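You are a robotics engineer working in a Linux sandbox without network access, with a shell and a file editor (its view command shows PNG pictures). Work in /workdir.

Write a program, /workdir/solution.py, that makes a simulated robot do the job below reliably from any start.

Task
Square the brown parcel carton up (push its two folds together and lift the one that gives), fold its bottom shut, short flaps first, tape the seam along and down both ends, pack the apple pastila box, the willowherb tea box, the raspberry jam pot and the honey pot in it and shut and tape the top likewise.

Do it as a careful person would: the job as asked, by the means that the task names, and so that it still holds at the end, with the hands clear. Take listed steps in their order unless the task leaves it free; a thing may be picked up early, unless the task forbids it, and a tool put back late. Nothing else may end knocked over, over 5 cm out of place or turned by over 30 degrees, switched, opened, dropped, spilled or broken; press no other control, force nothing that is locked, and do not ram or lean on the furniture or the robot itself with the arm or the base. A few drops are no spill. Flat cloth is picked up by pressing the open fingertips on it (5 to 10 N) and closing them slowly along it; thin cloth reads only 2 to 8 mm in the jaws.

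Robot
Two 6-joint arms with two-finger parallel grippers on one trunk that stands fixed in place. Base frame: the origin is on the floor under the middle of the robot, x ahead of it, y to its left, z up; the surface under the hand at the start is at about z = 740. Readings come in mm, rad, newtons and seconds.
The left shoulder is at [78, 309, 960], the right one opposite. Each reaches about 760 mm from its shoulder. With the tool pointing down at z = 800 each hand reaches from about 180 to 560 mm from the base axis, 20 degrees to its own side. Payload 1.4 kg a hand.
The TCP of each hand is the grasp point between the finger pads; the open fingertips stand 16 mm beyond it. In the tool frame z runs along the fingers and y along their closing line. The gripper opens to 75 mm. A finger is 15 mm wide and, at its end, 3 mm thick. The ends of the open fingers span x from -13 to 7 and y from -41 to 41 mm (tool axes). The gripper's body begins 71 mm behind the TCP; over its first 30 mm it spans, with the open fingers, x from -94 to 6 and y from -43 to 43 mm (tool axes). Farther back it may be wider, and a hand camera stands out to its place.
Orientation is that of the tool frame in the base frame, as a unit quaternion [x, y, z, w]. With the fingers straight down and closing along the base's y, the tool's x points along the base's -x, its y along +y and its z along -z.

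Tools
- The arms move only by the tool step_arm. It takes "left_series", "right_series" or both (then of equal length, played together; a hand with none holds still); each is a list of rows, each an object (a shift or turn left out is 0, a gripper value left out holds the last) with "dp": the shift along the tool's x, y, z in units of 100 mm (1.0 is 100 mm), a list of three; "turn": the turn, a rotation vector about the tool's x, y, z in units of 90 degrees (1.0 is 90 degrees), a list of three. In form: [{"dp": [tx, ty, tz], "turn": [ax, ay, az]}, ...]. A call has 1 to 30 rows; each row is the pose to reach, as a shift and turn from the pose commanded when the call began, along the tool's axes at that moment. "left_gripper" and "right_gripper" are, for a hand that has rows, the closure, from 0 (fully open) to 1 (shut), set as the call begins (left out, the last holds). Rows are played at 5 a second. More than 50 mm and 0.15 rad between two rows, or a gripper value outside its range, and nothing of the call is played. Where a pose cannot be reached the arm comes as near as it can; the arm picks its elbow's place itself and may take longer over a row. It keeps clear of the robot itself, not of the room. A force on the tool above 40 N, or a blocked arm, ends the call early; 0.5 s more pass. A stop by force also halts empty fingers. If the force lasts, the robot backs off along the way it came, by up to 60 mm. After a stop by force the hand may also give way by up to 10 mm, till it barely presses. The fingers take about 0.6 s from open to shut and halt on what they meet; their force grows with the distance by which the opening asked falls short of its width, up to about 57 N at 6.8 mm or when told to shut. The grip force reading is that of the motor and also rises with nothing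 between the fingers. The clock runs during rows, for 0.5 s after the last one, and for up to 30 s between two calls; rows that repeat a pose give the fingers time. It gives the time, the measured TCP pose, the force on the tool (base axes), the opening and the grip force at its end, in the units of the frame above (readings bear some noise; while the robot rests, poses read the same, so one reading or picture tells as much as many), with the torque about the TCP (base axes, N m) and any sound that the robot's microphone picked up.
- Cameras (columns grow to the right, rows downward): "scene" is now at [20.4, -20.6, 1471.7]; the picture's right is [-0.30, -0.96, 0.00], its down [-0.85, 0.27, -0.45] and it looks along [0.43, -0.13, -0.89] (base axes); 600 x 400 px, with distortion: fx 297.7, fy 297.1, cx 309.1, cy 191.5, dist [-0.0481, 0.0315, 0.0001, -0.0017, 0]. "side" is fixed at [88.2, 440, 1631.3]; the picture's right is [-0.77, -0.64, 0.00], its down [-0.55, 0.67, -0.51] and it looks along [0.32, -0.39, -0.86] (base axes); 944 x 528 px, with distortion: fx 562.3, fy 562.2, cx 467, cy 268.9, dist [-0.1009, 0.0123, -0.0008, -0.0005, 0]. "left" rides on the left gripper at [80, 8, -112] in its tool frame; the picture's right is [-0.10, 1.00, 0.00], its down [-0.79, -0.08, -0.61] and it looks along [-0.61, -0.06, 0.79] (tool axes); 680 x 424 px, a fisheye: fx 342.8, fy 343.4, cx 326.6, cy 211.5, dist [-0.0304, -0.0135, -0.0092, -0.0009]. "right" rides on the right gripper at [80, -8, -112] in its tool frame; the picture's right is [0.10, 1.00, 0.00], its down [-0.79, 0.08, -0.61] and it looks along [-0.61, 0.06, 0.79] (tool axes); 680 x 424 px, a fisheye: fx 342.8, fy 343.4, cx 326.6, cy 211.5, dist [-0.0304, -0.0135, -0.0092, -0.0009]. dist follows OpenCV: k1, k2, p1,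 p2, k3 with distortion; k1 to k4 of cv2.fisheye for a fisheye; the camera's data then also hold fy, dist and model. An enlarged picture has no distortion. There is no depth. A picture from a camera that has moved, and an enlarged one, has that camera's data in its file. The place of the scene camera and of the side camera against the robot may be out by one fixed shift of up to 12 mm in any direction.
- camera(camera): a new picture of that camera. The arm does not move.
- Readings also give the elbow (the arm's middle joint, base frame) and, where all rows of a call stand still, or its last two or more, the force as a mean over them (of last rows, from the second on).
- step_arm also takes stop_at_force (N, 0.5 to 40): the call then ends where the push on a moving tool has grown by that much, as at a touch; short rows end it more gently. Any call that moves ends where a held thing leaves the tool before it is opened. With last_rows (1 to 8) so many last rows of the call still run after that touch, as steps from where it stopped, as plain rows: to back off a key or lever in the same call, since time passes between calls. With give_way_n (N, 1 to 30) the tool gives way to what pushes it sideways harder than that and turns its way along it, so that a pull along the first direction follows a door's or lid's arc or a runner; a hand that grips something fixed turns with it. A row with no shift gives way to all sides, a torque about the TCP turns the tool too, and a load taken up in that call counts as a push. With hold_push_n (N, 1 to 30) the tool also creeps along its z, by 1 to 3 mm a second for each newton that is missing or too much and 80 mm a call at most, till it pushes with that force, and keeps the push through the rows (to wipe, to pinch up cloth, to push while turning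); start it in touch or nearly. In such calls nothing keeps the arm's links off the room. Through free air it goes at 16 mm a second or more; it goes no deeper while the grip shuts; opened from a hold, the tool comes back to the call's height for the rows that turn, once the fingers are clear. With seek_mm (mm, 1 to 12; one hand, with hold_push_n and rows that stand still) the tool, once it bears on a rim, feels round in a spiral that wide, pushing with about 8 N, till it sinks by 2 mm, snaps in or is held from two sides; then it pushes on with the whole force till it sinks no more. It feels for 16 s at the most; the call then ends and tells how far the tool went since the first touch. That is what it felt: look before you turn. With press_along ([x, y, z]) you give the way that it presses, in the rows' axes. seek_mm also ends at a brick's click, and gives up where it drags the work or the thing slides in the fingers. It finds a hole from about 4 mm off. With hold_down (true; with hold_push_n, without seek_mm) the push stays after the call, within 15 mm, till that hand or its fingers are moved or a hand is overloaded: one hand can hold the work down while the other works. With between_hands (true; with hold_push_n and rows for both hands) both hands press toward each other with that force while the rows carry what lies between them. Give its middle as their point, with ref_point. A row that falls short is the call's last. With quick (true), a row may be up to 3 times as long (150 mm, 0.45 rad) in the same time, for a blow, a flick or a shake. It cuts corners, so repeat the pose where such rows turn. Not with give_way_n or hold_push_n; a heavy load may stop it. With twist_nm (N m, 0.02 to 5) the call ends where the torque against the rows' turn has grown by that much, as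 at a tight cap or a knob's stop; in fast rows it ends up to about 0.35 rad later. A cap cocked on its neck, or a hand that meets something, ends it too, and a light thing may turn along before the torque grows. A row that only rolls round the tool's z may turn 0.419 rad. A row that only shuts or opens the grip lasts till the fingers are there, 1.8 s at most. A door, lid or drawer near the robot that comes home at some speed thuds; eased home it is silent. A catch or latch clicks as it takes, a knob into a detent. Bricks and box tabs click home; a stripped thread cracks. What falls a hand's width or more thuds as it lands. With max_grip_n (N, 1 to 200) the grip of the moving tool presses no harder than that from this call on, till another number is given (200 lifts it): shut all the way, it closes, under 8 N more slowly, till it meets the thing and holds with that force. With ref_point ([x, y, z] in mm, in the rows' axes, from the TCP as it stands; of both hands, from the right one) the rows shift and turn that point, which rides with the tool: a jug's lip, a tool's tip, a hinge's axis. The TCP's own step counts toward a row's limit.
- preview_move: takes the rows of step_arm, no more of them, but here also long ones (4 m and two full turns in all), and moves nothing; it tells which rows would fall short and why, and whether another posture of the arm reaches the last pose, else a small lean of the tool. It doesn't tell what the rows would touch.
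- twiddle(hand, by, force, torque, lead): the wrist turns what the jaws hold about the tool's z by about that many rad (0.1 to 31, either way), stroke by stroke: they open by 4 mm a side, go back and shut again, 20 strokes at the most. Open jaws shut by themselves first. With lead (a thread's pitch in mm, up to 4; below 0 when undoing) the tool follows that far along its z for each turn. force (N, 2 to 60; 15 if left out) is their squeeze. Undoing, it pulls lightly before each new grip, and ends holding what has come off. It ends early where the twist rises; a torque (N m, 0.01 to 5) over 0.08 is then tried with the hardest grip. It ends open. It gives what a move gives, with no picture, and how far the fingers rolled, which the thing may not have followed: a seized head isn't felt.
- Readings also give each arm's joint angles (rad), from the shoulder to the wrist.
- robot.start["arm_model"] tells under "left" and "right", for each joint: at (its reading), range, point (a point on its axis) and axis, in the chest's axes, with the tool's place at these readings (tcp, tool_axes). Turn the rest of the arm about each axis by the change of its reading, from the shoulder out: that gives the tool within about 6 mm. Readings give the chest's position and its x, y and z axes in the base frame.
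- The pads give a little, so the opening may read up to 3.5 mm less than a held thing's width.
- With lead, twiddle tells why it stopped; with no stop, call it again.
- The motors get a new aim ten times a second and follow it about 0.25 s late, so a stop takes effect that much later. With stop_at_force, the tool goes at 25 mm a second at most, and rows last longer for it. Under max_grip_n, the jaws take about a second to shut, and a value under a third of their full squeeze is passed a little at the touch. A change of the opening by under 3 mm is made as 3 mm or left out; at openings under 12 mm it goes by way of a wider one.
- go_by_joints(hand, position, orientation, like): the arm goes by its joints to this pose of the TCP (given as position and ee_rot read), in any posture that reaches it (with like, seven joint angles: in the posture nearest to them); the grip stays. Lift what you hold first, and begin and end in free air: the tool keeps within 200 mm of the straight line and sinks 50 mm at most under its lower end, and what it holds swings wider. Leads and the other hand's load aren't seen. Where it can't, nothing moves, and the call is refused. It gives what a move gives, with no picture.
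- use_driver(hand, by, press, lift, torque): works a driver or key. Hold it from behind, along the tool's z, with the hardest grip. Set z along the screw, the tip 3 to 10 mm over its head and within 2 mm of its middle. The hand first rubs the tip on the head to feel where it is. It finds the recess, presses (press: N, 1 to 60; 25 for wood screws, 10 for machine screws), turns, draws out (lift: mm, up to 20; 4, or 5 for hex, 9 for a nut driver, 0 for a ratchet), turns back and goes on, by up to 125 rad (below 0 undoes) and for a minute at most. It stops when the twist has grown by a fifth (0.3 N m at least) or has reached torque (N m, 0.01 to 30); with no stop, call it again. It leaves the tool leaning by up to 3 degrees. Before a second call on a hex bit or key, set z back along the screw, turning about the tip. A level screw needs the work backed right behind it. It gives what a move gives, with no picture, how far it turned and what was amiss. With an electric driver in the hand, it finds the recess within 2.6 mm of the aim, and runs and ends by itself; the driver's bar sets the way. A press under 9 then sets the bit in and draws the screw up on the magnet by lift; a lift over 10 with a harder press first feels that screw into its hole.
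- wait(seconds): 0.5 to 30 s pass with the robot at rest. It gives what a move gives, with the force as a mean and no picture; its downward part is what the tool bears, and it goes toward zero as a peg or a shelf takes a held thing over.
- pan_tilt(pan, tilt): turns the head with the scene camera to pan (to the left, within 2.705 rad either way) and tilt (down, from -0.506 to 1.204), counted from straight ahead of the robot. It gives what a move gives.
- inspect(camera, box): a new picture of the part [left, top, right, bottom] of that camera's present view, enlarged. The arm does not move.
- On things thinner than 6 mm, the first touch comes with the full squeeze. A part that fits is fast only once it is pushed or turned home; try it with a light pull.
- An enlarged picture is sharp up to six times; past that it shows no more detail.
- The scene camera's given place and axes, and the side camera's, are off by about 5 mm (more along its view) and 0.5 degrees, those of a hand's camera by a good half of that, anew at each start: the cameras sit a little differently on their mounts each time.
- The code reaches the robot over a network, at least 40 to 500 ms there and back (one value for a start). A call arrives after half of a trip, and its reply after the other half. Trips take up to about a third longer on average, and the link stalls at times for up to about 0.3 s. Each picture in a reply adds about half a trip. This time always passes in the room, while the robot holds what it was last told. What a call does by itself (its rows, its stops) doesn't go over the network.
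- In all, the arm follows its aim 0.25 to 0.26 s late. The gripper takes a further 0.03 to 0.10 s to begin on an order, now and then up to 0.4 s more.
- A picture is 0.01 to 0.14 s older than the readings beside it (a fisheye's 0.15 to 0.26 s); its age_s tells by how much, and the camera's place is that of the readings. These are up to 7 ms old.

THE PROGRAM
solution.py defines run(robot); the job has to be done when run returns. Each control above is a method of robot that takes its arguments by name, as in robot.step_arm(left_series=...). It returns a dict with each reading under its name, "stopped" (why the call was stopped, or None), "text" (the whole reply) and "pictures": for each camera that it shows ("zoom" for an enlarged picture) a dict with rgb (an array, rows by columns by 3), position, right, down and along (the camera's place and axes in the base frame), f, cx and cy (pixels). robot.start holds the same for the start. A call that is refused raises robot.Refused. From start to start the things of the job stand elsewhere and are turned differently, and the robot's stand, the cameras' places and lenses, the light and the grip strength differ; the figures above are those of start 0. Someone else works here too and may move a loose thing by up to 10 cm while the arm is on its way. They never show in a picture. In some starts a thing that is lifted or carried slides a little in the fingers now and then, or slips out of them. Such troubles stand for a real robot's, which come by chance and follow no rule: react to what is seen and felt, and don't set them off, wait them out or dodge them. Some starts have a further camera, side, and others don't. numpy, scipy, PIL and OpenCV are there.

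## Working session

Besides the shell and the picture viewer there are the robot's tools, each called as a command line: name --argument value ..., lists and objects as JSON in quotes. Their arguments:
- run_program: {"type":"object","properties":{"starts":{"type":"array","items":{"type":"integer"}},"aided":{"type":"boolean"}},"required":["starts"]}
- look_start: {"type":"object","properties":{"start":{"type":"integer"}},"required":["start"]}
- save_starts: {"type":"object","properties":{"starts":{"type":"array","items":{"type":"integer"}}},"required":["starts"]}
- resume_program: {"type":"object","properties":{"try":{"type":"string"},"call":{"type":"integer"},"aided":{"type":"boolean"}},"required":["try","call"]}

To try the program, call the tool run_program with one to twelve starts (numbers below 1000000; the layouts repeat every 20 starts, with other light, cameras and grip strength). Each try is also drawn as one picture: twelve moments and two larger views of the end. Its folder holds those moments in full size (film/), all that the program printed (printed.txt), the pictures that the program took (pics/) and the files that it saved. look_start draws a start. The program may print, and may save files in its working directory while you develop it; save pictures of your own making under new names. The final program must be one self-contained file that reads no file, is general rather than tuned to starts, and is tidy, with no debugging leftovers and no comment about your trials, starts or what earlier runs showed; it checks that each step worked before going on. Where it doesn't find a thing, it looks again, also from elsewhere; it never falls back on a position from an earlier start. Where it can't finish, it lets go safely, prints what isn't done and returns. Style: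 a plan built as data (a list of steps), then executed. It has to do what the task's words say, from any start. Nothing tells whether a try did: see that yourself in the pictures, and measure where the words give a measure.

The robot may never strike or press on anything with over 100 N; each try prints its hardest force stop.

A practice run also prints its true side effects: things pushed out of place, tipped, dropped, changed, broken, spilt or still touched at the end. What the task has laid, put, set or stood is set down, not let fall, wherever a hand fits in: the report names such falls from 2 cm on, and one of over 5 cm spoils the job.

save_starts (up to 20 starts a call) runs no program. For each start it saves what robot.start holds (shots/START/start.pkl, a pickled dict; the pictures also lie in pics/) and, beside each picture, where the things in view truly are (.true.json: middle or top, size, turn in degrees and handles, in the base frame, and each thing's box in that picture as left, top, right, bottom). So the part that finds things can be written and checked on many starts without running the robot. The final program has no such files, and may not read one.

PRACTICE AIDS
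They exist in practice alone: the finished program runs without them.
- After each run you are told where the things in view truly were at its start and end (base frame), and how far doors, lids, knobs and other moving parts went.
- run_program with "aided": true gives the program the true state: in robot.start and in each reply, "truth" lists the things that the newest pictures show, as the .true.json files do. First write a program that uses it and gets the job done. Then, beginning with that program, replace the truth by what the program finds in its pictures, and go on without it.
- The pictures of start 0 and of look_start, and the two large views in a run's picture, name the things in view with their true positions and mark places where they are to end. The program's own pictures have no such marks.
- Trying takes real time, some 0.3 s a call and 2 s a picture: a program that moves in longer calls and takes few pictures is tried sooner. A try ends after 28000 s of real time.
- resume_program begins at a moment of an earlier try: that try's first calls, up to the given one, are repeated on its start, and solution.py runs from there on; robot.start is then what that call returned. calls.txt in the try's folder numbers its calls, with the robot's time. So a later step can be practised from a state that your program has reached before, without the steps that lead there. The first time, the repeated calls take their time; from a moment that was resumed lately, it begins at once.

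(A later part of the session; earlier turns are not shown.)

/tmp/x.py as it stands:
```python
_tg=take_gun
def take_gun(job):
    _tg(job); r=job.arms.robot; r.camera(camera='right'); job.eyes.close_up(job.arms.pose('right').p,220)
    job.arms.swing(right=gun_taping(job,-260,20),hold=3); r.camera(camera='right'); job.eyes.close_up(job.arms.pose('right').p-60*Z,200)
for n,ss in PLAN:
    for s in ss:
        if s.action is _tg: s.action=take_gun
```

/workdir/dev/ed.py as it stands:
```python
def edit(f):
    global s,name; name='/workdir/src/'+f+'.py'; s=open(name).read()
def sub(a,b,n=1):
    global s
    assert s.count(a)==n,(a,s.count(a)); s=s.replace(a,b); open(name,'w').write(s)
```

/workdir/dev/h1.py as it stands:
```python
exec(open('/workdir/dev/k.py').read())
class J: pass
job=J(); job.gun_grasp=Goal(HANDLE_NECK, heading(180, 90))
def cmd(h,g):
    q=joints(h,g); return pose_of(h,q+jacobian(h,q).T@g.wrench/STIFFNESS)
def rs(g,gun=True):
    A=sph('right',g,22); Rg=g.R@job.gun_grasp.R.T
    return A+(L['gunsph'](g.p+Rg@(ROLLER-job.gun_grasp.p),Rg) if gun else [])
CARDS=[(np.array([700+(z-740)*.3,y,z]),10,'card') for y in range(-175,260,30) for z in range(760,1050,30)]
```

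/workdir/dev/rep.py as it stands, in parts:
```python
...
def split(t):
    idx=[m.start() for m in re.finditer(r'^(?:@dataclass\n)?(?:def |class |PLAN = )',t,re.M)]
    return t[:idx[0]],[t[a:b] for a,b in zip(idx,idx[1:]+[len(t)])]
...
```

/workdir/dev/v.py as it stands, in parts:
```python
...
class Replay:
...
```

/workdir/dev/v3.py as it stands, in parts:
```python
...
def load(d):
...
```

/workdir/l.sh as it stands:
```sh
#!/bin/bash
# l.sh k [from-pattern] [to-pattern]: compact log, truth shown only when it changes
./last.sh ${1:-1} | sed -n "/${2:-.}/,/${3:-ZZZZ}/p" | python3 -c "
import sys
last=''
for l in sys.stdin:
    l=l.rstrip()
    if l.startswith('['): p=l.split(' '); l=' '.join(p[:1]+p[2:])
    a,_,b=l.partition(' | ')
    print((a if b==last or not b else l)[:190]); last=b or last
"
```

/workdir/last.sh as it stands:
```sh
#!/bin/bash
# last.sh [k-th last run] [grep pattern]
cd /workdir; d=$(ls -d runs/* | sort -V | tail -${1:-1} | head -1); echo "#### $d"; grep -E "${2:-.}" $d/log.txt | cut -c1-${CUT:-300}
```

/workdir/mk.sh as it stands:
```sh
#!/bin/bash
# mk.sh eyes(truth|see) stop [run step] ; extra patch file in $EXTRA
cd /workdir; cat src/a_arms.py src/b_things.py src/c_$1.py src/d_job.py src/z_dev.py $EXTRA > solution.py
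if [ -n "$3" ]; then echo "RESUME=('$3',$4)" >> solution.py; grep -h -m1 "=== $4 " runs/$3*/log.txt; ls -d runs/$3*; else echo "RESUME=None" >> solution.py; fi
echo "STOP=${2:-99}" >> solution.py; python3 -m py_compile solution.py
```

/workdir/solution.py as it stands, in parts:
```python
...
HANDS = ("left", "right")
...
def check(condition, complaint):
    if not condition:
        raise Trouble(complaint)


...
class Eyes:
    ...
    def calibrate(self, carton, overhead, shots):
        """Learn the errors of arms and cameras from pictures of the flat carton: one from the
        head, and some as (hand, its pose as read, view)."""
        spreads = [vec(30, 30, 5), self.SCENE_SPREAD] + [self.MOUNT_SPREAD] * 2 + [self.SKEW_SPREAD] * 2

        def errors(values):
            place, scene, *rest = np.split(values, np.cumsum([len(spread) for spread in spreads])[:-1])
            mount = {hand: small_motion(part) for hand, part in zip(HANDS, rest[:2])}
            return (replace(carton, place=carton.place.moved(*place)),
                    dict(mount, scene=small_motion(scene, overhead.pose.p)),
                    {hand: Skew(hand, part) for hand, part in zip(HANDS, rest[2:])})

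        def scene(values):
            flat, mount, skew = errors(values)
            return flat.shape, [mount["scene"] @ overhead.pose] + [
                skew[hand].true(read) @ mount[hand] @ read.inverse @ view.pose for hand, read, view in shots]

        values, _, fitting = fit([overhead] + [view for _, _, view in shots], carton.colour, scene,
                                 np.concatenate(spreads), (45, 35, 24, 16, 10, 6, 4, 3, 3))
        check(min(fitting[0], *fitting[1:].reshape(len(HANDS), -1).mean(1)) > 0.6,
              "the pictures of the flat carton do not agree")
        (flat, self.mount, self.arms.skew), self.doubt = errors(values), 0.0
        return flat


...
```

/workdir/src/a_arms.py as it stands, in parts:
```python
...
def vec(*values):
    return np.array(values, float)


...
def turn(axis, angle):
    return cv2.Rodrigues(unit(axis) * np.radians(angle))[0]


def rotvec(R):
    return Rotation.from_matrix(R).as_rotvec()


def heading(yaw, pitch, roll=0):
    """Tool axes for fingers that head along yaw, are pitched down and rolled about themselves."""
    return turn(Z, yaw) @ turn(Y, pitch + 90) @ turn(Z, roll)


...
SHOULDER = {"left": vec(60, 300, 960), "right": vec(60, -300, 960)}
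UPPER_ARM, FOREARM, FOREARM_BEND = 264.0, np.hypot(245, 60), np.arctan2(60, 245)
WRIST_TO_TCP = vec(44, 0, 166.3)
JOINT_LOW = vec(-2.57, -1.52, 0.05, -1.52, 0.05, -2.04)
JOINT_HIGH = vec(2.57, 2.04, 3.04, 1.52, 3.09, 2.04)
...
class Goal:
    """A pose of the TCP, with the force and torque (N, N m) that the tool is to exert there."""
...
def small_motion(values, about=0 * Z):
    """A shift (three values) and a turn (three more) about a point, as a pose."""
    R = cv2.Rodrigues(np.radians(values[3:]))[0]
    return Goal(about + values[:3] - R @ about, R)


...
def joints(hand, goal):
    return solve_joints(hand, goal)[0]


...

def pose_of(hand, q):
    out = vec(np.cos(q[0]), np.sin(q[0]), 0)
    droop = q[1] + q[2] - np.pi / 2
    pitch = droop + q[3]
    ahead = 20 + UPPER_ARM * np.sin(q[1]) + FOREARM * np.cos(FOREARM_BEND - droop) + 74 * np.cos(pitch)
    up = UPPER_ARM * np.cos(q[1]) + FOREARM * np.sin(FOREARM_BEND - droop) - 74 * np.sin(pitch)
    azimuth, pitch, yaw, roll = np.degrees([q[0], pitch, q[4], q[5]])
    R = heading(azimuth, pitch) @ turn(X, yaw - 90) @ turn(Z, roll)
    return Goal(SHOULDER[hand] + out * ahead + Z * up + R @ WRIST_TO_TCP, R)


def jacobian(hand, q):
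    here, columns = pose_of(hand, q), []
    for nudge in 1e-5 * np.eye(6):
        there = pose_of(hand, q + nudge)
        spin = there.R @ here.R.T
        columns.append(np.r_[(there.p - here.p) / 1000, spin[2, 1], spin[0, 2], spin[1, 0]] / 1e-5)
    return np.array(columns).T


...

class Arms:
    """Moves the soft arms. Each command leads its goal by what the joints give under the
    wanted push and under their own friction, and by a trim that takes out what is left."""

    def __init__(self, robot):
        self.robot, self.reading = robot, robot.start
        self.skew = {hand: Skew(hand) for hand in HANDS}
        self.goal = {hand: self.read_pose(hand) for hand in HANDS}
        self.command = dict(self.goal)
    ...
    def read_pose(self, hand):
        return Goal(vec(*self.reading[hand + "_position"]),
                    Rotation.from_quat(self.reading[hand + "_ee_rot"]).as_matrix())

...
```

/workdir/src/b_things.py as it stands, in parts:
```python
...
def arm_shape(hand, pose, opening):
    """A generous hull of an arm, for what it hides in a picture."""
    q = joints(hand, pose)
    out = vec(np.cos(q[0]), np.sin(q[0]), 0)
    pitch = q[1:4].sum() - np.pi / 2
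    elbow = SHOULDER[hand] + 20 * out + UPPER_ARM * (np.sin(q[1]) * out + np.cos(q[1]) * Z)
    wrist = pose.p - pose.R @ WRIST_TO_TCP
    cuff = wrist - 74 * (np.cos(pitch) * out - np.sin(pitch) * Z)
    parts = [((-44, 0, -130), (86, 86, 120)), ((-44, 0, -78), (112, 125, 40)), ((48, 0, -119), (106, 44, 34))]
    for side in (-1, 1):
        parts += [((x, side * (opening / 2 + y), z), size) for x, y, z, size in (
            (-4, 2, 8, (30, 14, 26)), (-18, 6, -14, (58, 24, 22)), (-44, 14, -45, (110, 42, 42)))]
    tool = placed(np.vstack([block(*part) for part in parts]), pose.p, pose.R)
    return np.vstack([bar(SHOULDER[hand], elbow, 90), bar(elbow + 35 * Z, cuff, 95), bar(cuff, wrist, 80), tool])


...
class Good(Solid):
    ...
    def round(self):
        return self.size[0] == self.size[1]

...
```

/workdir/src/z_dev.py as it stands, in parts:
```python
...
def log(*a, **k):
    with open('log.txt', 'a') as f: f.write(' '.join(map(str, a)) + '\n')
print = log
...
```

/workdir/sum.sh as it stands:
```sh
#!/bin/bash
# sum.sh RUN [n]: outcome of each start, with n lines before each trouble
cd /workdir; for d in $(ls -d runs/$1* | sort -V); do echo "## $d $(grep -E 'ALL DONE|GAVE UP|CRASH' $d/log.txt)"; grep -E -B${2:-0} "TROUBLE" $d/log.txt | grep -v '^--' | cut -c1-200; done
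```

```bash
cd /workdir && cat dev/ed.py && cp -r src src_077 && cat > /tmp/e1.py <<'EOF'
exec(open('/workdir/dev/ed.py').read())
edit('a_arms')
s=open('/workdir/src/a_arms.py').read()
a=s.index('def jacobian'); b=s.index('class Arms')
new='''def links(hand, q):
    """Where the shoulder, the elbow, the cuff and the wrist of an arm are.'''
EOF
python3 - <<'EOF'
p='/workdir/src/a_arms.py'; s=open(p).read()
a=s.index('def pose_of'); b=s.index('class Arms')
new='''def links(hand, q):
    """Where the shoulder, the elbow, the cuff and the wrist of an arm are."""
    out = vec(np.cos(q[0]), np.sin(q[0]), 0)
    slopes = vec(np.pi / 2, q[1], q[1] + q[2] - FOREARM_BEND, q[1:4].sum())[:, None]
    lengths = vec(20, UPPER_ARM, FOREARM, 74)[:, None]
    return SHOULDER[hand] + np.cumsum(lengths * (np.sin(slopes) * out + np.cos(slopes) * Z), 0)


def pose_of(hand, q):
    azimuth, pitch, yaw, roll = np.degrees([q[0], q[1:4].sum() - np.pi / 2, q[4], q[5]])
    R = heading(azimuth, pitch) @ turn(X, yaw - 90) @ turn(Z, roll)
    return Goal(links(hand, q)[-1] + R @ WRIST_TO_TCP, R)


def jacobian(hand, q):
    """The shift (m) and turn (rad) of the TCP for each rad of each joint."""
    tool, points, across = pose_of(hand, q), links(hand, q), vec(-np.sin(q[0]), np.cos(q[0]), 0)
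    axes = np.array([Z, across, across, across, tool.R @ vec(np.cos(q[5]), -np.sin(q[5]), 0), tool.R @ Z])
    levers = tool.p - np.vstack([SHOULDER[hand], points, points[-1]])
    return np.hstack([np.cross(axes, levers / 1000), axes]).T


class Skew:
    """How an arm truly stands. It droops and the zeros of its joints are off; beyond that the
    joints give the tool one more shift and turn, as far as about ten degrees of theirs allow.
    The values are the six zeros, then how far off a hand is that points down ahead of its base."""

    def __init__(self, hand, values=np.zeros(12)):
        self.hand, self.zeros = hand, values[:6]
        ahead = Goal(SHOULDER[hand] + vec(300, 0, -100), heading(0, 90))
        back = ahead.p - pose_of(hand, self.drooping(joints(hand, ahead))).p
        self.base = small_motion(values[6:], ahead.p) @ Goal(back, np.eye(3))

    def drooping(self, q):
        pitch = q[1:4].sum() - np.pi / 2
        droop = vec(0, 0.45 * np.sin(q[1]), 0, 0.85 * np.cos(pitch), 0.43 * np.sin(pitch) * np.cos(q[4]), 0)
        return q + np.radians(self.zeros + droop)

    def true_angles(self, motor_angles):
        q = self.drooping(motor_angles)
        tool = pose_of(self.hand, q)
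        motion = np.r_[((self.base @ tool).p - tool.p) / 1000, rotvec(self.base.R)]
        more = np.linalg.lstsq(jacobian(self.hand, q), motion, rcond=None)[0]
        return q + more / max(np.abs(more).max() / np.radians(9.5), 1)

    def true(self, read):
        return pose_of(self.hand, self.true_angles(joints(self.hand, read)))

    def motor_angles(self, true):
        wanted = joints(self.hand, true)
        q = 2 * wanted - self.drooping(wanted)
        for share in (1, 0.8, 0.8, 0.8):
            q = q + share * (wanted - self.true_angles(q))
        return q


'''
open(p,'w').write(s[:a]+new+s[b:])
p='/workdir/src/b_things.py'; s=open(p).read()
a=s.index('    q = joints(hand, pose)\n    out'); b=s.index('    parts = [((-44')
s=s[:a]+'    _, elbow, cuff, wrist = links(hand, joints(hand, pose))\n'+s[b:]
open(p,'w').write(s)
EOF
cat > /tmp/t.py <<'EOF'
import time
O={}; exec(open('/workdir/src_077/a_arms.py').read(),O)
exec(open('/workdir/src/a_arms.py').read())
np.set_printoptions(precision=2,suppress=True,linewidth=200)
rng=np.random.default_rng(0)
for i in range(4):
    q=rng.uniform(JOINT_LOW,JOINT_HIGH); print(np.abs(pose_of('right',q).p-O['pose_of']('right',q).p).max(), np.abs(jacobian('right',q)-O['jacobian']('right',q)).max())
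s=Skew('right',np.r_[-1,1,.4,9.3,-2.3,-1.7,np.zeros(6)]); print(s.base.p)
for q in [(-10, 17, 99, 74, 66, -28), (-14, -1, 107, 55, 77, -105), (47, 44, 92, 75, 145, -95),(65, 1, 127, 38, 141, -72), (27, 17, 100, 74, 112, 69), (-33, 49, 67, 69, 38, 82),(-41, 31, 121, 59, 29, 94), (-58, 3, 142, 14, 25, 91),(0,60,35,60,90,0),(0,70,20,60,90,0)]:
    g=pose_of('right',np.radians(q)); t=time.time(); m=s.motor_angles(g); t=time.time()-t
    print(np.degrees(m)-q, np.linalg.norm(pose_of('right',s.true_angles(m)).p-g.p), t)
EOF
python3 /tmp/t.py
```

```text
def edit(f):
    global s,name; name='/workdir/src/'+f+'.py'; s=open(name).read()
def sub(a,b,n=1):
    global s
    assert s.count(a)==n,(a,s.count(a)); s=s.replace(a,b); open(name,'w').write(s)
5.684341886080802e-14 2.4669186526165383e-06
1.1368683772161603e-13 2.223699510138802e-06
0.0 2.0729610713671187e-06
0.0 3.328076541880831e-06
[42.41 -0.87 -4.49]
[-0.48 -9.95  8.85 -9.02  2.41  0.11] 0.13975292558890734 0.002574920654296875
[-1.55 -9.76  5.79 -6.47  1.42 -0.79] 0.11476238105968635 0.0011746883392333984
[ 6.53 -4.75  5.9  -6.13 -0.69  8.87] 0.08431185721171729 0.0011141300201416016
[ 6.92 -1.22 -1.2  -1.08  3.31 11.2 ] 0.06309231993392402 0.0010840892791748047
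[ 5.45 -8.39  7.31 -7.98  1.5   6.36] 0.12096316524154094 0.0011205673217773438
[-1.53 -7.15  9.1  -9.82  2.33 -2.34] 0.1433607823429527 0.0010957717895507812
[-5.65 -3.87  5.12 -3.79  6.17 -7.8 ] 0.24439825100950413 0.0011067390441894531
[-2.79 -1.48 -1.18 -0.14  1.1  -7.34] 0.05474272489535344 0.0010919570922851562
[  1.03  -6.64   9.1  -14.03   2.33   1.73] 0.017434848655304022 0.0010826587677001953
[  1.02 -12.18  20.51 -19.97   2.33   1.72] 5.40432969687965 0.0011017322540283203
```

```bash
cd /workdir && ls -d runs/07[1-7]* | tr '\n' ' '; echo; (time python3 dev/v3.py runs/071_start2 runs/072* runs/073* runs/075_start1[679] runs/076* ) 2>&1 | cut -c1-220
```

```text
runs/071_start2 runs/071_start4 runs/071_start5 runs/072_start4 runs/072_start5 runs/072_start6 runs/072_start7 runs/072_start8 runs/072_start9 runs/073_start10 runs/073_start11 runs/073_start12 runs/073_start13 runs/073_start14 runs/073_start15 runs/074_start10 runs/075_start10 runs/075_start11 runs/075_start16 runs/075_start17 runs/075_start18 runs/075_start19 runs/076_start11 runs/076_start18 runs/077_start18 
071_start2 fit [73 87 92 96 97 97] L [ 0.  -2.2  0.7  2.1  1.   0.9] 0.0 R [ 0.3 -0.5  0.9 -0.3  0.2  1.6] 3.0
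072_start4 fit [45 89 96 97 99 99] L [ 0.6 -1.6  0.8 -4.4  2.   2. ] 3.0 R [-0.2 -0.2  1.  -3.  -1.4  0.2] 5.0
072_start5 fit [39 72 74 82 93 94] L [ 0.1 -2.   1.8 -2.8  1.5  1.7] 5.0 R [ 0.2 -0.3  1.  -1.7  1.9 -0.9] 5.0
072_start6 fit [54 66 87 94 97 98] L [-0.2 -1.   0.9  1.2  1.1  0.9] 5.0 R [-0.4 -0.2  0.8  3.6 -0.7  1.4] 5.0
072_start7 fit [41 90 96 98 99 99] L [-0.1 -1.4  0.8 -6.5  0.6 -0.1] 7.0 R [ 0.7 -0.1  0.2 -2.1  2.3  4.2] 4.0
072_start8 fit [74 92 94 98 99 99] L [ 0.3 -0.9  2.3 -2.2  1.2 -0.3] 2.0 R [-0.3 -0.   0.4  0.9 -0.5  4.3] 2.0
072_start9 fit [57 65 83 94 99 99] L [ 0.2 -1.3  1.3 -3.3  1.7 -4. ] 6.0 R [-0.1  0.   1.   0.3 -0.  -1.3] 6.0
073_start10 fit [54 96 96 97 97 99] L [ 0.3 -1.2  1.7  0.2  3.4 -1.5] 4.0 R [-0.8 -0.5  1.4  1.  -0.5  0.3] 5.0
073_start11 fit [ 73  90  99  99  99 100] L [-0.3 -1.4  1.5 -4.  -2.1  4.5] 1.0 R [ 0.3 -0.7  0.5  0.5  1.7  2.6] 3.0
073_start12 fit [65 73 82 95 98 99] L [-0.  -0.6  2.6  1.8  0.5  1.7] 0.0 R [-0.  -0.3  0.2  1.7  0.1  2.1] 1.0
073_start13 fit [85 89 94 95 95 95] L [-0.2 -1.   2.  -0.8 -2.1  1.4] 1.0 R [-0.2 -0.3  0.5 -1.4 -1.5  0.5] 3.0
073_start14 fit [41 94 99 99 99 99] L [-0.1 -1.3  2.1  1.   1.6 -0.4] 4.0 R [0.4 0.2 0.4 1.2 1.7 1.8] 2.0
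073_start15 fit [34 89 98 98 99 99] L [-0.1 -1.   1.9 -0.9  0.8 -6.2] 5.0 R [ 0.4  0.7  1.4 -3.2  1.1  3.5] 6.0
075_start16 fit [84 85 91 94 94 98] L [ 0.4 -1.3  3.2 -0.2  0.1  0.1] 2.0 R [-0.5 -0.2  1.  -1.4 -1.3 -2.3] 3.0
075_start17 fit [49 77 98 99 99 99] L [-0.  -0.7  1.7 -2.5  1.2 -0.9] 4.0 R [ 0.   0.1  0.8  1.1  1.5 -0.7] 5.0
075_start19 fit [69 82 86 89 90 96] L [ 0.5 -1.2  3.6 -0.6  0.3  0.6] 5.0 R [-0.5 -0.2  0.5  0.2 -1.2 -1.3] 3.0
076_start11 fit [ 78  91  99  99  99 100] L [-0.3 -1.6  1.2 -3.5 -2.   4.3] 1.0 R [ 0.3 -0.8  0.5  0.5  1.7  2.6] 4.0
076_start18 fit [40 69 76 90 98 99] L [ 0.1 -1.7  2.  -0.2 -0.1  2.7] 7.0 R [ 0.2 -0.3  1.3  8.8 -2.2 -1.7] 2.0

real	1m29.540s
user	1m43.567s
sys	0m3.102s
```

```bash
cd /workdir && cat > /tmp/t.py <<'EOF'
import pickle,numpy as np
np.set_printoptions(precision=1,suppress=True,linewidth=200)
o=pickle.load(open('view/cal.pkl','rb'))
for d,x in o.items():
    print(d[5:].ljust(12),' '.join(f"{np.linalg.norm(s['by'][:3]+np.cross(np.radians(s['by'][3:]),[0,0,300])):3.0f}" for s in x['data']), x['v'][27:33], x['v'][39:45])
EOF
python3 /tmp/t.py
```

```text
071_start2     5   5   5   3   1   3   5   6   2   3   4   2   4   0   1   3 [1.9 4.9 0.4 0.1 0.4 0. ] [-0.5 -2.3  2.8  0.3 -0.3  0. ]
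072_start4     2   3   5   0   3   3   2   5   3   2   1   1   1   9   3   6 [-0.   6.2  3.3  0.1  0.  -0.1] [ 0.6  1.2  5.  -0.7 -0.4 -0. ]
072_start5     1   3   3   1   2   3   2   4   3   2   1   1   1   4   2   3 [3.3 4.6 4.6 0.4 0.7 0. ] [-0.4 -1.7  4.9 -0.2 -0.1  0. ]
072_start6     5   3   4   2   1   1   1   5   2   2   1   3   1   6   3   2 [-4.8  0.2  5.  -0.  -0.3 -0. ] [-9.1 -3.3  5.1 -0.4 -0.3 -0. ]
072_start7     3   5   4   1   1   4   1   7   3   2   1   2   1   5   1   1 [ 5.1 11.   6.8  0.7  0.4 -0.1] [0.5 2.2 4.4 0.  0.  0. ]
072_start8     2   4   1   3   6   3   2   2   2   2   4   2   5   1   0   3 [-1.2  3.9  2.2 -0.2  0.1  0. ] [-0.5 -4.5  2.4  0.5 -1.  -0. ]
072_start9     5   2   2   1   1   2   1   5   4   3   2   3   1   5   1   4 [-0.   0.9  5.8  0.2  0.3  0. ] [-2.6 -3.3  6.2 -0.2 -0.7 -0. ]
073_start10    4   5   3   1   2   0   1   5   3   3   1   2   2   5   1   3 [-0.1  2.4  4.5  0.3  0.1  0. ] [-6.5 -0.4  4.9 -0.  -0.1 -0. ]
073_start11    2   2   2   3   5   2   1   2   4   4   1   1   1   6   3   2 [-2.2  2.3  1.2 -0.6  0.8 -0. ] [-0.2 -4.7  3.3 -0.   0.2  0. ]
073_start12    5   3   2   1   8   3   3   5   2   3   5   2   5   1   1   4 [-4.7  3.6  0.4 -0.6 -0.2  0. ] [-3.4  0.1  1.2  0.1 -0.5 -0. ]
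073_start13    2   2   2   3   6   4   2   3   1   3   6   2   4   5   1   4 [-5.   4.9  0.8 -0.5  0.4 -0. ] [ 0.4 -3.5  3.1  0.5 -0.4 -0. ]
073_start14    4   2   2   1   4   2   2   5   3   3   3   2   3   1   2   4 [-0.9  4.2  3.7  0.3 -0.1 -0. ] [-4.4  0.3  2.4 -0.  -0.5  0. ]
073_start15    4   3   4   1   1   3   2   6   4   3   1   1   1   5   1   3 [ 3.8  4.3  4.9  0.5 -0.5 -0. ] [ 1.7  0.6  5.9 -0.1 -1.   0. ]
075_start16    4   1   1   2   7   3   2   3   1   2   3   3   4   1   1   4 [-4.7  5.5  2.1 -0.6  0.4  0. ] [-1.3  1.6  3.4  0.1 -0.3 -0. ]
075_start17    4   0   3   1   1   2   2   5   4   5   1   1   0   5   1   3 [-0.6 -0.   4.2  0.1 -0.9 -0. ] [-2.6 -3.5  4.7 -0.3 -0.9 -0. ]
075_start19    4   2   3   3   7   2   2   3   2   1   3   5   4   1   1   4 [-6.1  6.   4.5 -0.1 -0.3  0. ] [-3.8  1.9  3.4  0.3 -0.6 -0. ]
076_start11    2   3   3   2   4   3   1   3   4   3   1   1   1   5   3   2 [-1.8  2.   1.  -0.6  0.7 -0. ] [-0.7 -4.9  3.6 -0.   0.3  0. ]
076_start18    2   2   3   2   1   1   1   6   6   3   2   4   2   1   1   5 [0.1 8.8 6.6 0.6 0.1 0. ] [ 2.9  3.7  2.2 -0.1  0.2  0.1]
```

```bash
cd /workdir && cat > dev/grip3.py <<'EOF'
exec(open('/workdir/dev/ds.py').read())
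cal=pickle.load(open('view/cal.pkl','rb'))
for d,x in cal.items():
    if not os.path.exists(d+'/ck15.pkl'): continue
    sk=Skew('right',x['v'][33:45])
    r=Replay(d); L=open(d+'/log.txt').read().split('=== 14 ')[1].split('=== 18')[0]
    def n(pat,k=0):
        m=re.findall(r'\[(\d+)\] '+pat,L); return int(m[k]) if len(m)>k else -1
    o=f"{d[5:]:12s} z{sk.zeros[1:5]}"
    for k in (n(r'take_gun.* o22'),n('tape_seam'),n('press_roller')-1,n('tape_left_end'),n('tape_left_end',1)):
        c=next((c for c in r.C if c['n']==k),{}); t=next((t for t in c.get('truth',[]) if t['name']=='red tape gun'),None)
        if t:
            r.arms.reading=c; g=sk.true(r.arms.read_pose('right')); o+=f" {(g.R.T@(vec(*t['centre'])-g.p)).round().astype(int)}{t['tilt']}"
    print(o)
EOF
python3 dev/grip3.py
```

```text
071_start2   z[-0.5  0.9 -0.3  0.2]
072_start4   z[-0.2  1.  -3.  -1.4] [ 47 -18  -4]0 [ 57 -25 -10]94 [ 56 -22  -8]95 [ 52 -16  -9]91 [ 51 -15  -9]91
072_start5   z[-0.3  1.  -1.7  1.9] [ 49 -16  -6]0 [ 55 -19 -12]91 [ 54 -17 -12]91 [ 47 -13 -13]91 [ 47 -13 -14]91
072_start6   z[-0.2  0.8  3.6 -0.7] [ 57 -14  -6]0 [ 55 -18  -4]91 [ 53 -15  -5]91 [ 44 -12  -7]91 [ 44 -12  -8]91
072_start7   z[-0.1  0.2 -2.1  2.3] [ 45 -15  -8]0 [ 52 -23 -13]91 [ 52 -21 -11]90 [ 50 -12 -12]90 [ 49 -12 -12]90
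072_start8   z[-0.   0.4  0.9 -0.5] [ 50 -18  -6]0 [ 50 -12  -3]89 [ 50 -11  -3]88 [ 42 -10  -4]90 [ 42 -10  -4]90
072_start9   z[ 0.   1.   0.3 -0. ] [ 50 -18  -6]0 [ 55 -18 -12]91 [ 54 -16 -11]90 [ 44 -11 -11]91 [ 43 -12 -11]91
073_start10  z[-0.5  1.4  1.  -0.5] [ 58 -14  -7]0 [ 55 -20  -7]91 [ 55 -18  -8]91 [ 47 -11 -11]91 [ 47 -12 -11]91
073_start11  z[-0.7  0.5  0.5  1.7] [ 51 -19  -6]0 [ 52 -16  21]113 [ 51 -14  21]114 [ 44 -14  21]93 [ 44 -15  21]93
073_start12  z[-0.3  0.2  1.7  0.1] [ 50 -14  -6]0 [ 50 -19  -2]90 [ 50 -17  -2]89 [ 50 -13  -2]91 [ 49 -14  -3]91
073_start13  z[-0.3  0.5 -1.4 -1.5] [ 49 -19  -6]0 [ 51 -15  -9]90 [ 52 -13  -8]90 [ 45 -11  -7]91 [ 45 -10  -7]91
073_start14  z[0.2 0.4 1.2 1.7] [ 53 -14  -9]0 [ 54 -21  -8]91 [ 54 -19  -8]90 [ 53 -16  -9]91 [ 52 -17  -8]91
073_start15  z[ 0.7  1.4 -3.2  1.1] [ 48 -18  -6]0 [ 58 -22 -15]91 [ 57 -19 -14]91 [ 52 -13 -14]91 [ 52 -13 -14]91
075_start16  z[-0.2  1.  -1.4 -1.3] [ 51 -14  -7]0 [ 54 -21  -8]90 [ 55 -19  -8]90 [ 52 -12 -10]91 [ 52 -12 -10]90
075_start17  z[0.1 0.8 1.1 1.5] [ 53 -19  -6]0 [ 57 -19  -9]90 [ 56 -17 -10]90 [ 48 -16 -11]90 [ 47 -16 -11]90
075_start19  z[-0.2  0.5  0.2 -1.2] [ 50 -13  -6]0 [ 52 -21  -4]90 [ 53 -18  -5]89 [ 51 -11  -5]91 [ 50 -11  -7]91
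076_start11  z[-0.8  0.5  0.5  1.7] [ 52 -20  -5]0 [ 55 -15  -9]91 [ 55 -14  -9]90 [ 46 -15  -9]91 [ 46 -15 -10]91
076_start18  z[-0.3  1.3  8.8 -2.2] [ 49 -19 -14]0 [ 65 -27 -21]90 [ 63 -24 -14]90
```

```bash
cd /workdir && python3 - <<'EOF'
exec(open('/workdir/dev/ed.py').read())
edit('c_see')
sub("""        check(min(fitting[0], *fitting[1:].reshape(len(HANDS), -1).mean(1)) > 0.6,""","""        check(min(fitting[0], *fitting[1:].reshape(len(HANDS), -1).mean(1)) > 0.7,""")
EOF
EXTRA=/tmp/x.py ./mk.sh see; tail -3 solution.py
```

```text
        if s.action is _tg: s.action=take_gun
RESUME=None
STOP=99
```

run_program --starts '[18]' --aided true

```text
start 18: the program ran to its end; ended at 1175 s after 536 calls; force stops 0; side effects: parcel gun is still touched; picture: runs/078_start18/film.png
truly, at the start (base frame, mm): brown parcel carton middle [459.0, -155.0, 742.0], turned -79.0 degrees; apple pastila box middle [487.0, 107.0, 765.0], turned -91.0 degrees; brown parcel carton inside top [415.0, -163.0, 813.0], turned -79.0 degrees; willowherb tea box middle [571.0, 105.0, 783.0], turned -91.0 degrees; raspberry jam pot middle [400.0, 152.0, 785.0], turned -91.0 degrees; honey pot middle [398.0, 64.0, 785.0], turned -91.0 degrees; brown parcel carton left bottom flap middle [372.0, -141.0, 748.0], turned to 0.0 degrees (shut 90.0, open 0.0); brown parcel carton front bottom flap middle [374.0, -171.0, 742.0], turned to 0.0 degrees (shut 90.0, open 0.0); brown parcel carton left wall middle [453.0, -125.0, 748.0], turned to 2.0 degrees (shut 90.0, open 0.0); parcel goods board middle [479.0, 107.0, 744.0], turned -91.0 degrees; brown parcel carton back bottom flap middle [401.0, -309.0, 751.0], turned to 0.0 degrees (shut 90.0, open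 0.0); brown parcel carton right bottom flap middle [410.0, -337.0, 744.0], turned to -0.0 degrees (shut 90.0, open 0.0); brown parcel carton back wall middle [485.0, -292.0, 751.0], turned to 178.0 degrees (shut 90.0, open 0.0); brown parcel carton left top flap middle [534.0, -109.0, 748.0], turned to 0.0 degrees (shut 90.0, open 0.0); brown parcel carton front top flap middle [543.0, -138.0, 742.0], turned to 0.0 degrees (shut 90.0, open 0.0); brown parcel carton right wall middle [491.0, -322.0, 744.0], turned to 2.0 degrees (shut 90.0, open 0.0)
truly, at the end (base frame, mm): brown parcel carton middle [504.0, -196.0, 792.0], turned -91.0 degrees; apple pastila box middle [400.0, -149.0, 765.0], turned -92.0 degrees; brown parcel carton inside top [432.0, -194.0, 748.0], turned -91.0 degrees; willowherb tea box middle [461.0, -143.0, 782.0], turned -97.0 degrees; raspberry jam pot middle [400.0, -251.0, 784.0], turned -77.0 degrees; honey pot middle [462.0, -250.0, 784.0], turned 105.0 degrees; parcel goods board middle [479.0, 107.0, 744.0], turned -91.0 degrees; red tape gun middle [438.0, 65.0, 836.0], turned -92.0 degrees; brown parcel carton left wall middle [434.0, -92.0, 792.0], turned to 89.8 degrees (shut 90.0, open 0.0); brown parcel carton left top flap middle [434.0, -128.0, 839.0], turned to 90.0 degrees (shut 90.0, open 0.0); brown parcel carton left bottom flap middle [434.0, -128.0, 745.0], turned to 89.7 degrees (shut 90.0, open 0.0); brown parcel carton front top flap middle [468.0, -195.0, 843.0], turned to 90.3 degrees (shut 90.0, open 0.0); brown parcel carton back top flap middle [396.0, -193.0, 843.0], turned to 90.3 degrees (shut 90.0, open 0.0); brown parcel carton back wall middle [360.0, -193.0, 792.0], turned to 90.2 degrees (shut 90.0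, open 0.0); brown parcel carton front bottom flap middle [468.0, -195.0, 742.0], turned to 90.0 degrees (shut 90.0, open 0.0); brown parcel carton back bottom flap middle [396.0, -193.0, 742.0], turned to 90.0 degrees (shut 90.0, open 0.0)
truly, parts that move: brown parcel carton left bottom flap turns from 90 (shut) to 0 (open) degrees: 0 at the start, -0.9 to 107 on the way, 89.7 at the end; brown parcel carton front bottom flap turns from 90 (shut) to 0 (open) degrees: 0 at the start, -0.8 to 90.3 on the way, 90 at the end; brown parcel carton left wall turns from 90 (shut) to 0 (open) degrees: 2 at the start, 2 to 135 on the way, 89.8 at the end; brown parcel carton back bottom flap turns from 90 (shut) to 0 (open) degrees: 0 at the start, -3.3 to 90.3 on the way, 90 at the end; brown parcel carton right bottom flap turns from 90 (shut) to 0 (open) degrees: -0 at the start, -0 to 90 on the way, 89.7 at the end; brown parcel carton back wall turns from 90 (shut) to 0 (open) degrees: 178 at the start, 45 to 178 on the way, 90.2 at the end; brown parcel carton left top flap turns from 90 (shut) to 0 (open) degrees: 0 at the start, -0.4 to 104.2 on the way, 90 at the end; brown parcel carton front top flap turns from 90 (shut) to 0 (open) degrees: 0 at the start, -2.6 to 90.3 on the way, 90.3 at the end
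```

```bash
cd /workdir && ./sum.sh 078 0; ./l.sh 1 '=== 41' | head -120
```

```text
## runs/078_start18 GAVE UP
TROUBLE square the carton up: the left hand is held up
TROUBLE shut and tape the bottom: tape is missing down the right end
TROUBLE shut and tape the top: the right hand is held up
TROUBLE shut and tape the top: the tape gun is still in the hand
TROUBLE shut and tape the top: the tape gun is still in the hand
=== 41 @470 take_gun t=1058 cpu=20
[471] L(282,482,963) e(-1,0,-1) F(-1,0,-2) o22 | c(504,-194,792) y-1 t90 bt42 rt86
[472] see tape gun (422,-619,39) err(6,3,2) 1.0/0.81
[473] R(395,-663,850) e(-2,-1,2) F(-2,1,1) o62 | c(504,-194,792) y-1 t90 rt86
[474] see tape gun (422,-619,39) err(6,3,2) 0.9/0.72 0.9/0.72
[475] R(395,-663,779) e(-2,-1,1) F(0,0,1) o62
[476] R(395,-663,748) e(-1,-1,0) F(-1,0,0) o62
[477] R(396,-662,747) e(-1,-1,-1) F(-2,1,2) o22
[478] R(395,-664,862) e(-2,-2,-6) F(-2,3,-4) o22
[481] R(452,-483,1055) e(-1,-2,-1) F(0,-2,-4) o22 | c(504,-194,792) y-1 t90 bt42 ft41 rt86
=== 42 @483 tape_seam t=1081 cpu=21
[484] L(437,-117,935) e(1,0,2) F(0,0,0) o75 R(452,-482,1055) e(0,-2,-1) F(1,-1,-3) o22 | c(504,-194,792) y-1 t90 bt42 ft41 lt86 rt86
[485] see carton (434,-187,-1) err(2,6,0) k89 f(85,86,41,42) 0.8/0.98
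[486] L(435,-132,913) e(-1,0,0) F(2,-1,0) o75
[487] L(438,-134,890) e(2,-2,12) F(-2,2,4) o75 | c(504,-194,792) y-1 t90 bt50 ft44 lt87 rt87
[488] L(437,-135,889) e(1,-3,11) F(0,2,3) o50 | c(504,-194,792) y-1 t90 bt58 ft54 lt87 rt88
[489] L(436,-133,848) e(1,-1,0) F(-1,1,20) o50 | c(504,-194,792) y-1 t90
[490] see carton (435,-187,0) err(3,6,1) k89 f(90,90,90,90) 0.7/0.99
[491] R(454,-357,980) e(-1,-2,-3) F(0,1,-2) o22
[492] R(455,-354,980) e(0,1,-3) F(1,0,-4) o22
[493] R(455,-333,985) e(0,3,1) F(3,-6,-4) o22 | c(504,-193,792) y-1 t90 heard: rip
[494] R(454,-329,986) e(0,-1,2) F(2,-6,-4) o22 | c(504,-193,792) y-1 t90
[495] R(454,-328,1026) e(-1,0,0) F(1,-5,-5) o22 | c(504,-193,792) y-1 t90 heard: snap, rip
[496] R(453,-307,1057) e(-2,0,4) F(1,-1,-4) o22 | c(504,-193,792) y-1 t90
[497] R(456,-304,1054) e(1,0,6) F(-1,-1,4) o22 | c(504,-193,792) y-1 t90 heard: rip
[498] R(453,-304,1054) e(-2,0,1) F(1,-1,-2) o22 | c(504,-193,792) y-1 t90
[499] R(454,-260,1054) e(-1,-3,0) F(-1,-2,0) o22 | c(504,-193,792) y-1 t90 heard: rip
[500] L(435,44,913) e(-1,1,-5) F(2,0,0) o50 | c(504,-193,792) y-1 t90
[501] L(280,480,963) e(-2,-1,-1) F(2,0,0) o50
[502] R(455,-122,1055) e(-1,-1,1) F(-1,-1,-1) o22 | c(504,-193,792) y-1 t90 heard: rip, rip, rip
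[503] R(454,-119,1068) e(-2,1,5) F(0,0,-7) o22 | c(504,-193,792) y-1 t90
=== 43 @503 tape_left_end t=1126 cpu=21
[504] R(456,132,896) e(-2,3,6) F(-1,-3,-3) o22
[505] R(455,130,871) e(-2,2,6) F(0,-2,-3) o22
[506] R(456,130,867) e(-1,3,2) F(0,-2,-3) o22
[507] L(497,179,1095) e(-3,-1,-5) F(-1,1,-2) o0
[508] L(420,-166,920) e(0,0,2) F(-4,3,-1) o0
[509] L(416,-140,851) e(-4,6,2) F(0,0,14) o0
[510] R(456,119,862) e(-1,2,-2) F(0,6,-4) o22 | c(504,-196,792) y-1 t90 heard: rip
[511] R(456,119,821) e(-1,0,2) F(-1,1,-2) o22
[512] R(457,122,821) e(-1,-6,1) F(-2,-2,-3) o22 | c(504,-196,792) y-1 t90 right hand out of reach, approached as far as the arm can: row 2 (row 2: the arm would meet the robot's body; short 
[513] L(500,180,1099) e(0,0,-1) F(0,0,-1) o0 | c(504,-196,792) y-1 t90
[514] L(282,482,964) e(0,0,0) F(0,-1,-1) o0
[515] R(457,122,820) e(1,162,-266) F(0,0,-3) o22 | c(504,-196,792) y-1 t90 right hand out of reach, approached as far as the arm can: row 1 (row 1: the arm would meet the robot's body; short
TROUBLE shut and tape the top: the right hand is held up
[516] R(457,122,819) e(0,-25,0) F(-1,-1,-4) o22 | c(504,-196,792) y-1 t90 right hand out of reach, approached as far as the arm can: row 1 (row 1: the arm would meet the robot's body; short 
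[517] R(457,122,819) e(0,-25,0) F(0,0,-4) o22
[518] R(457,122,819) e(3,542,-306) F(1,-1,-4) o22 | c(504,-196,792) y-1 t90 right hand out of reach, approached as far as the arm can: row 1 (row 1: the arm would meet the robot's body; shor
TROUBLE shut and tape the top: the tape gun is still in the hand
[519] R(457,122,819) e(0,-25,0) F(-1,0,-3) o22 | c(504,-196,792) y-1 t90 right hand out of reach, approached as far as the arm can: row 1 (row 1: the arm would meet the robot's body; short b
[520] R(457,122,819) e(0,-25,0) F(1,-1,-4) o22
[521] R(457,122,819) e(3,542,-306) F(0,0,-4) o22 | c(504,-196,792) y-1 t90 right hand out of reach, approached as far as the arm can: row 1 (row 1: the arm would meet the robot's body; short
TROUBLE shut and tape the top: the tape gun is still in the hand
[522] R(457,122,819) e(0,-25,0) F(0,0,-4) o22 | c(504,-196,792) y-1 t90 right hand out of reach, approached as far as the arm can: row 1 (row 1: the arm would meet the robot's body; short by
[523] R(457,122,819) e(0,-25,0) F(0,-1,-3) o22
[524] R(457,122,819) e(3,542,-306) F(0,0,-4) o22 | c(504,-196,792) y-1 t90 right hand out of reach, approached as far as the arm can: row 1 (row 1: the arm would meet the robot's body; short
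GAVE UP
```

```bash
cd /workdir && cat dev/selfcol.py | head -60; python3 - <<'EOF'
import pickle,numpy as np
np.set_printoptions(precision=1,suppress=True,linewidth=200)
C=pickle.load(open('runs/078_start18/calls.pkl','rb'))
for c in C:
    if 503<=c['n']<=519 and 'right_position' in c: print(c['n'],c['call'],c['right_position'],np.degrees(c['right_joint angles']),c['right_elbow'])
EOF
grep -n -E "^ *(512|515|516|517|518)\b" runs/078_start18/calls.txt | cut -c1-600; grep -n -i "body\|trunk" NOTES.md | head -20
```

```text
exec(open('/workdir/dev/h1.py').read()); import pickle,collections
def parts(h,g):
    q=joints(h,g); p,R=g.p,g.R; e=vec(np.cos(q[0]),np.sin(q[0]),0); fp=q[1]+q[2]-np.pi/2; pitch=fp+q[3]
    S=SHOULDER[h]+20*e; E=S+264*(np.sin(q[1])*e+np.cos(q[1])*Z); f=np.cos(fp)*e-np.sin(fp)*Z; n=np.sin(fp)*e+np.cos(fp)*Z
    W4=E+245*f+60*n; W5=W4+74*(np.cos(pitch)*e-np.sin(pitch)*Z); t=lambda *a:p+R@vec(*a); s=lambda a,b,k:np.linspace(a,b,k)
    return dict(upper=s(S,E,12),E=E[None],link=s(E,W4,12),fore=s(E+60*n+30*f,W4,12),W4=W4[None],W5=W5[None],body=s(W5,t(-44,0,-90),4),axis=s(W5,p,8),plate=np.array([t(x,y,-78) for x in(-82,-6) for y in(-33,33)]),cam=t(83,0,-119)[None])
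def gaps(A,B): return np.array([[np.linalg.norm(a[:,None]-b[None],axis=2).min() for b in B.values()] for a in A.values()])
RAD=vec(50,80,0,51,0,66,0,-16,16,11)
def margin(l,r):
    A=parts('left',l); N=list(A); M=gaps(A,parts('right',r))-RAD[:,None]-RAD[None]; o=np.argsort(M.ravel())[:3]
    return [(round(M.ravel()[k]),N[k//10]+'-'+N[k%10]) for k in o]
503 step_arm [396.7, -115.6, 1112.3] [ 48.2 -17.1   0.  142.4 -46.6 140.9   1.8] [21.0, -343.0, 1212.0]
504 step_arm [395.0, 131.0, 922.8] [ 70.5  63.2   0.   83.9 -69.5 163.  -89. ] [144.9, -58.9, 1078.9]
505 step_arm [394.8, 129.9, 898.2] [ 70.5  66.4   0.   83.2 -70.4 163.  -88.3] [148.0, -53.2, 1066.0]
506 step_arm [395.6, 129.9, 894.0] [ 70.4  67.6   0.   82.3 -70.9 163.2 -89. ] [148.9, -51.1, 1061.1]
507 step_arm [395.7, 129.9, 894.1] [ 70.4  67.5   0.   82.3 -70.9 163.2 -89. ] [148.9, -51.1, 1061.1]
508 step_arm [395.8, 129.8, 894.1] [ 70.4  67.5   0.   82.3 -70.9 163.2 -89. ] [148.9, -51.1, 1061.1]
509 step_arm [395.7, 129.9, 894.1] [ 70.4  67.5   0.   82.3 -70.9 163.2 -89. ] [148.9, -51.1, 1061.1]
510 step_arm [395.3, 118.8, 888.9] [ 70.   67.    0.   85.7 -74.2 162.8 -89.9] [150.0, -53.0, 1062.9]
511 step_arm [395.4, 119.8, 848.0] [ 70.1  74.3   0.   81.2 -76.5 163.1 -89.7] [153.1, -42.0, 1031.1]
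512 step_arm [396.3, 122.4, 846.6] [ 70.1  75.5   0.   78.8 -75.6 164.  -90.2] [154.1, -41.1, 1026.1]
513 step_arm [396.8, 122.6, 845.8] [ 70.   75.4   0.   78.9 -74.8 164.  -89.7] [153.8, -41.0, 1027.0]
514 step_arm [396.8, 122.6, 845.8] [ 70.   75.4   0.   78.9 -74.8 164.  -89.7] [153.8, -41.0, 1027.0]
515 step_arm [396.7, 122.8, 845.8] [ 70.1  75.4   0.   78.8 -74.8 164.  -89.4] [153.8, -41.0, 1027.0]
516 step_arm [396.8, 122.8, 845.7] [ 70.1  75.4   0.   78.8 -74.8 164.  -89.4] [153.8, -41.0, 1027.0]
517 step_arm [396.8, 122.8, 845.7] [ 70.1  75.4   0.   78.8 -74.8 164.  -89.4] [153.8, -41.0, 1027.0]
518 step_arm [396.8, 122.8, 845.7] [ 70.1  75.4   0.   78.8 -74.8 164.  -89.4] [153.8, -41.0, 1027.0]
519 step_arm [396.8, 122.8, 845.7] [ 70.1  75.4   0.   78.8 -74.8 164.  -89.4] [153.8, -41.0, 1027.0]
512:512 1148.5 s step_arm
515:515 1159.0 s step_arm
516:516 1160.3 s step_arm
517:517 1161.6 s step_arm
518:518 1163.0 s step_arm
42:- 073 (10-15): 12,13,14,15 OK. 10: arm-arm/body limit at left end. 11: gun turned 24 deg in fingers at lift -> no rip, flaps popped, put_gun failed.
```

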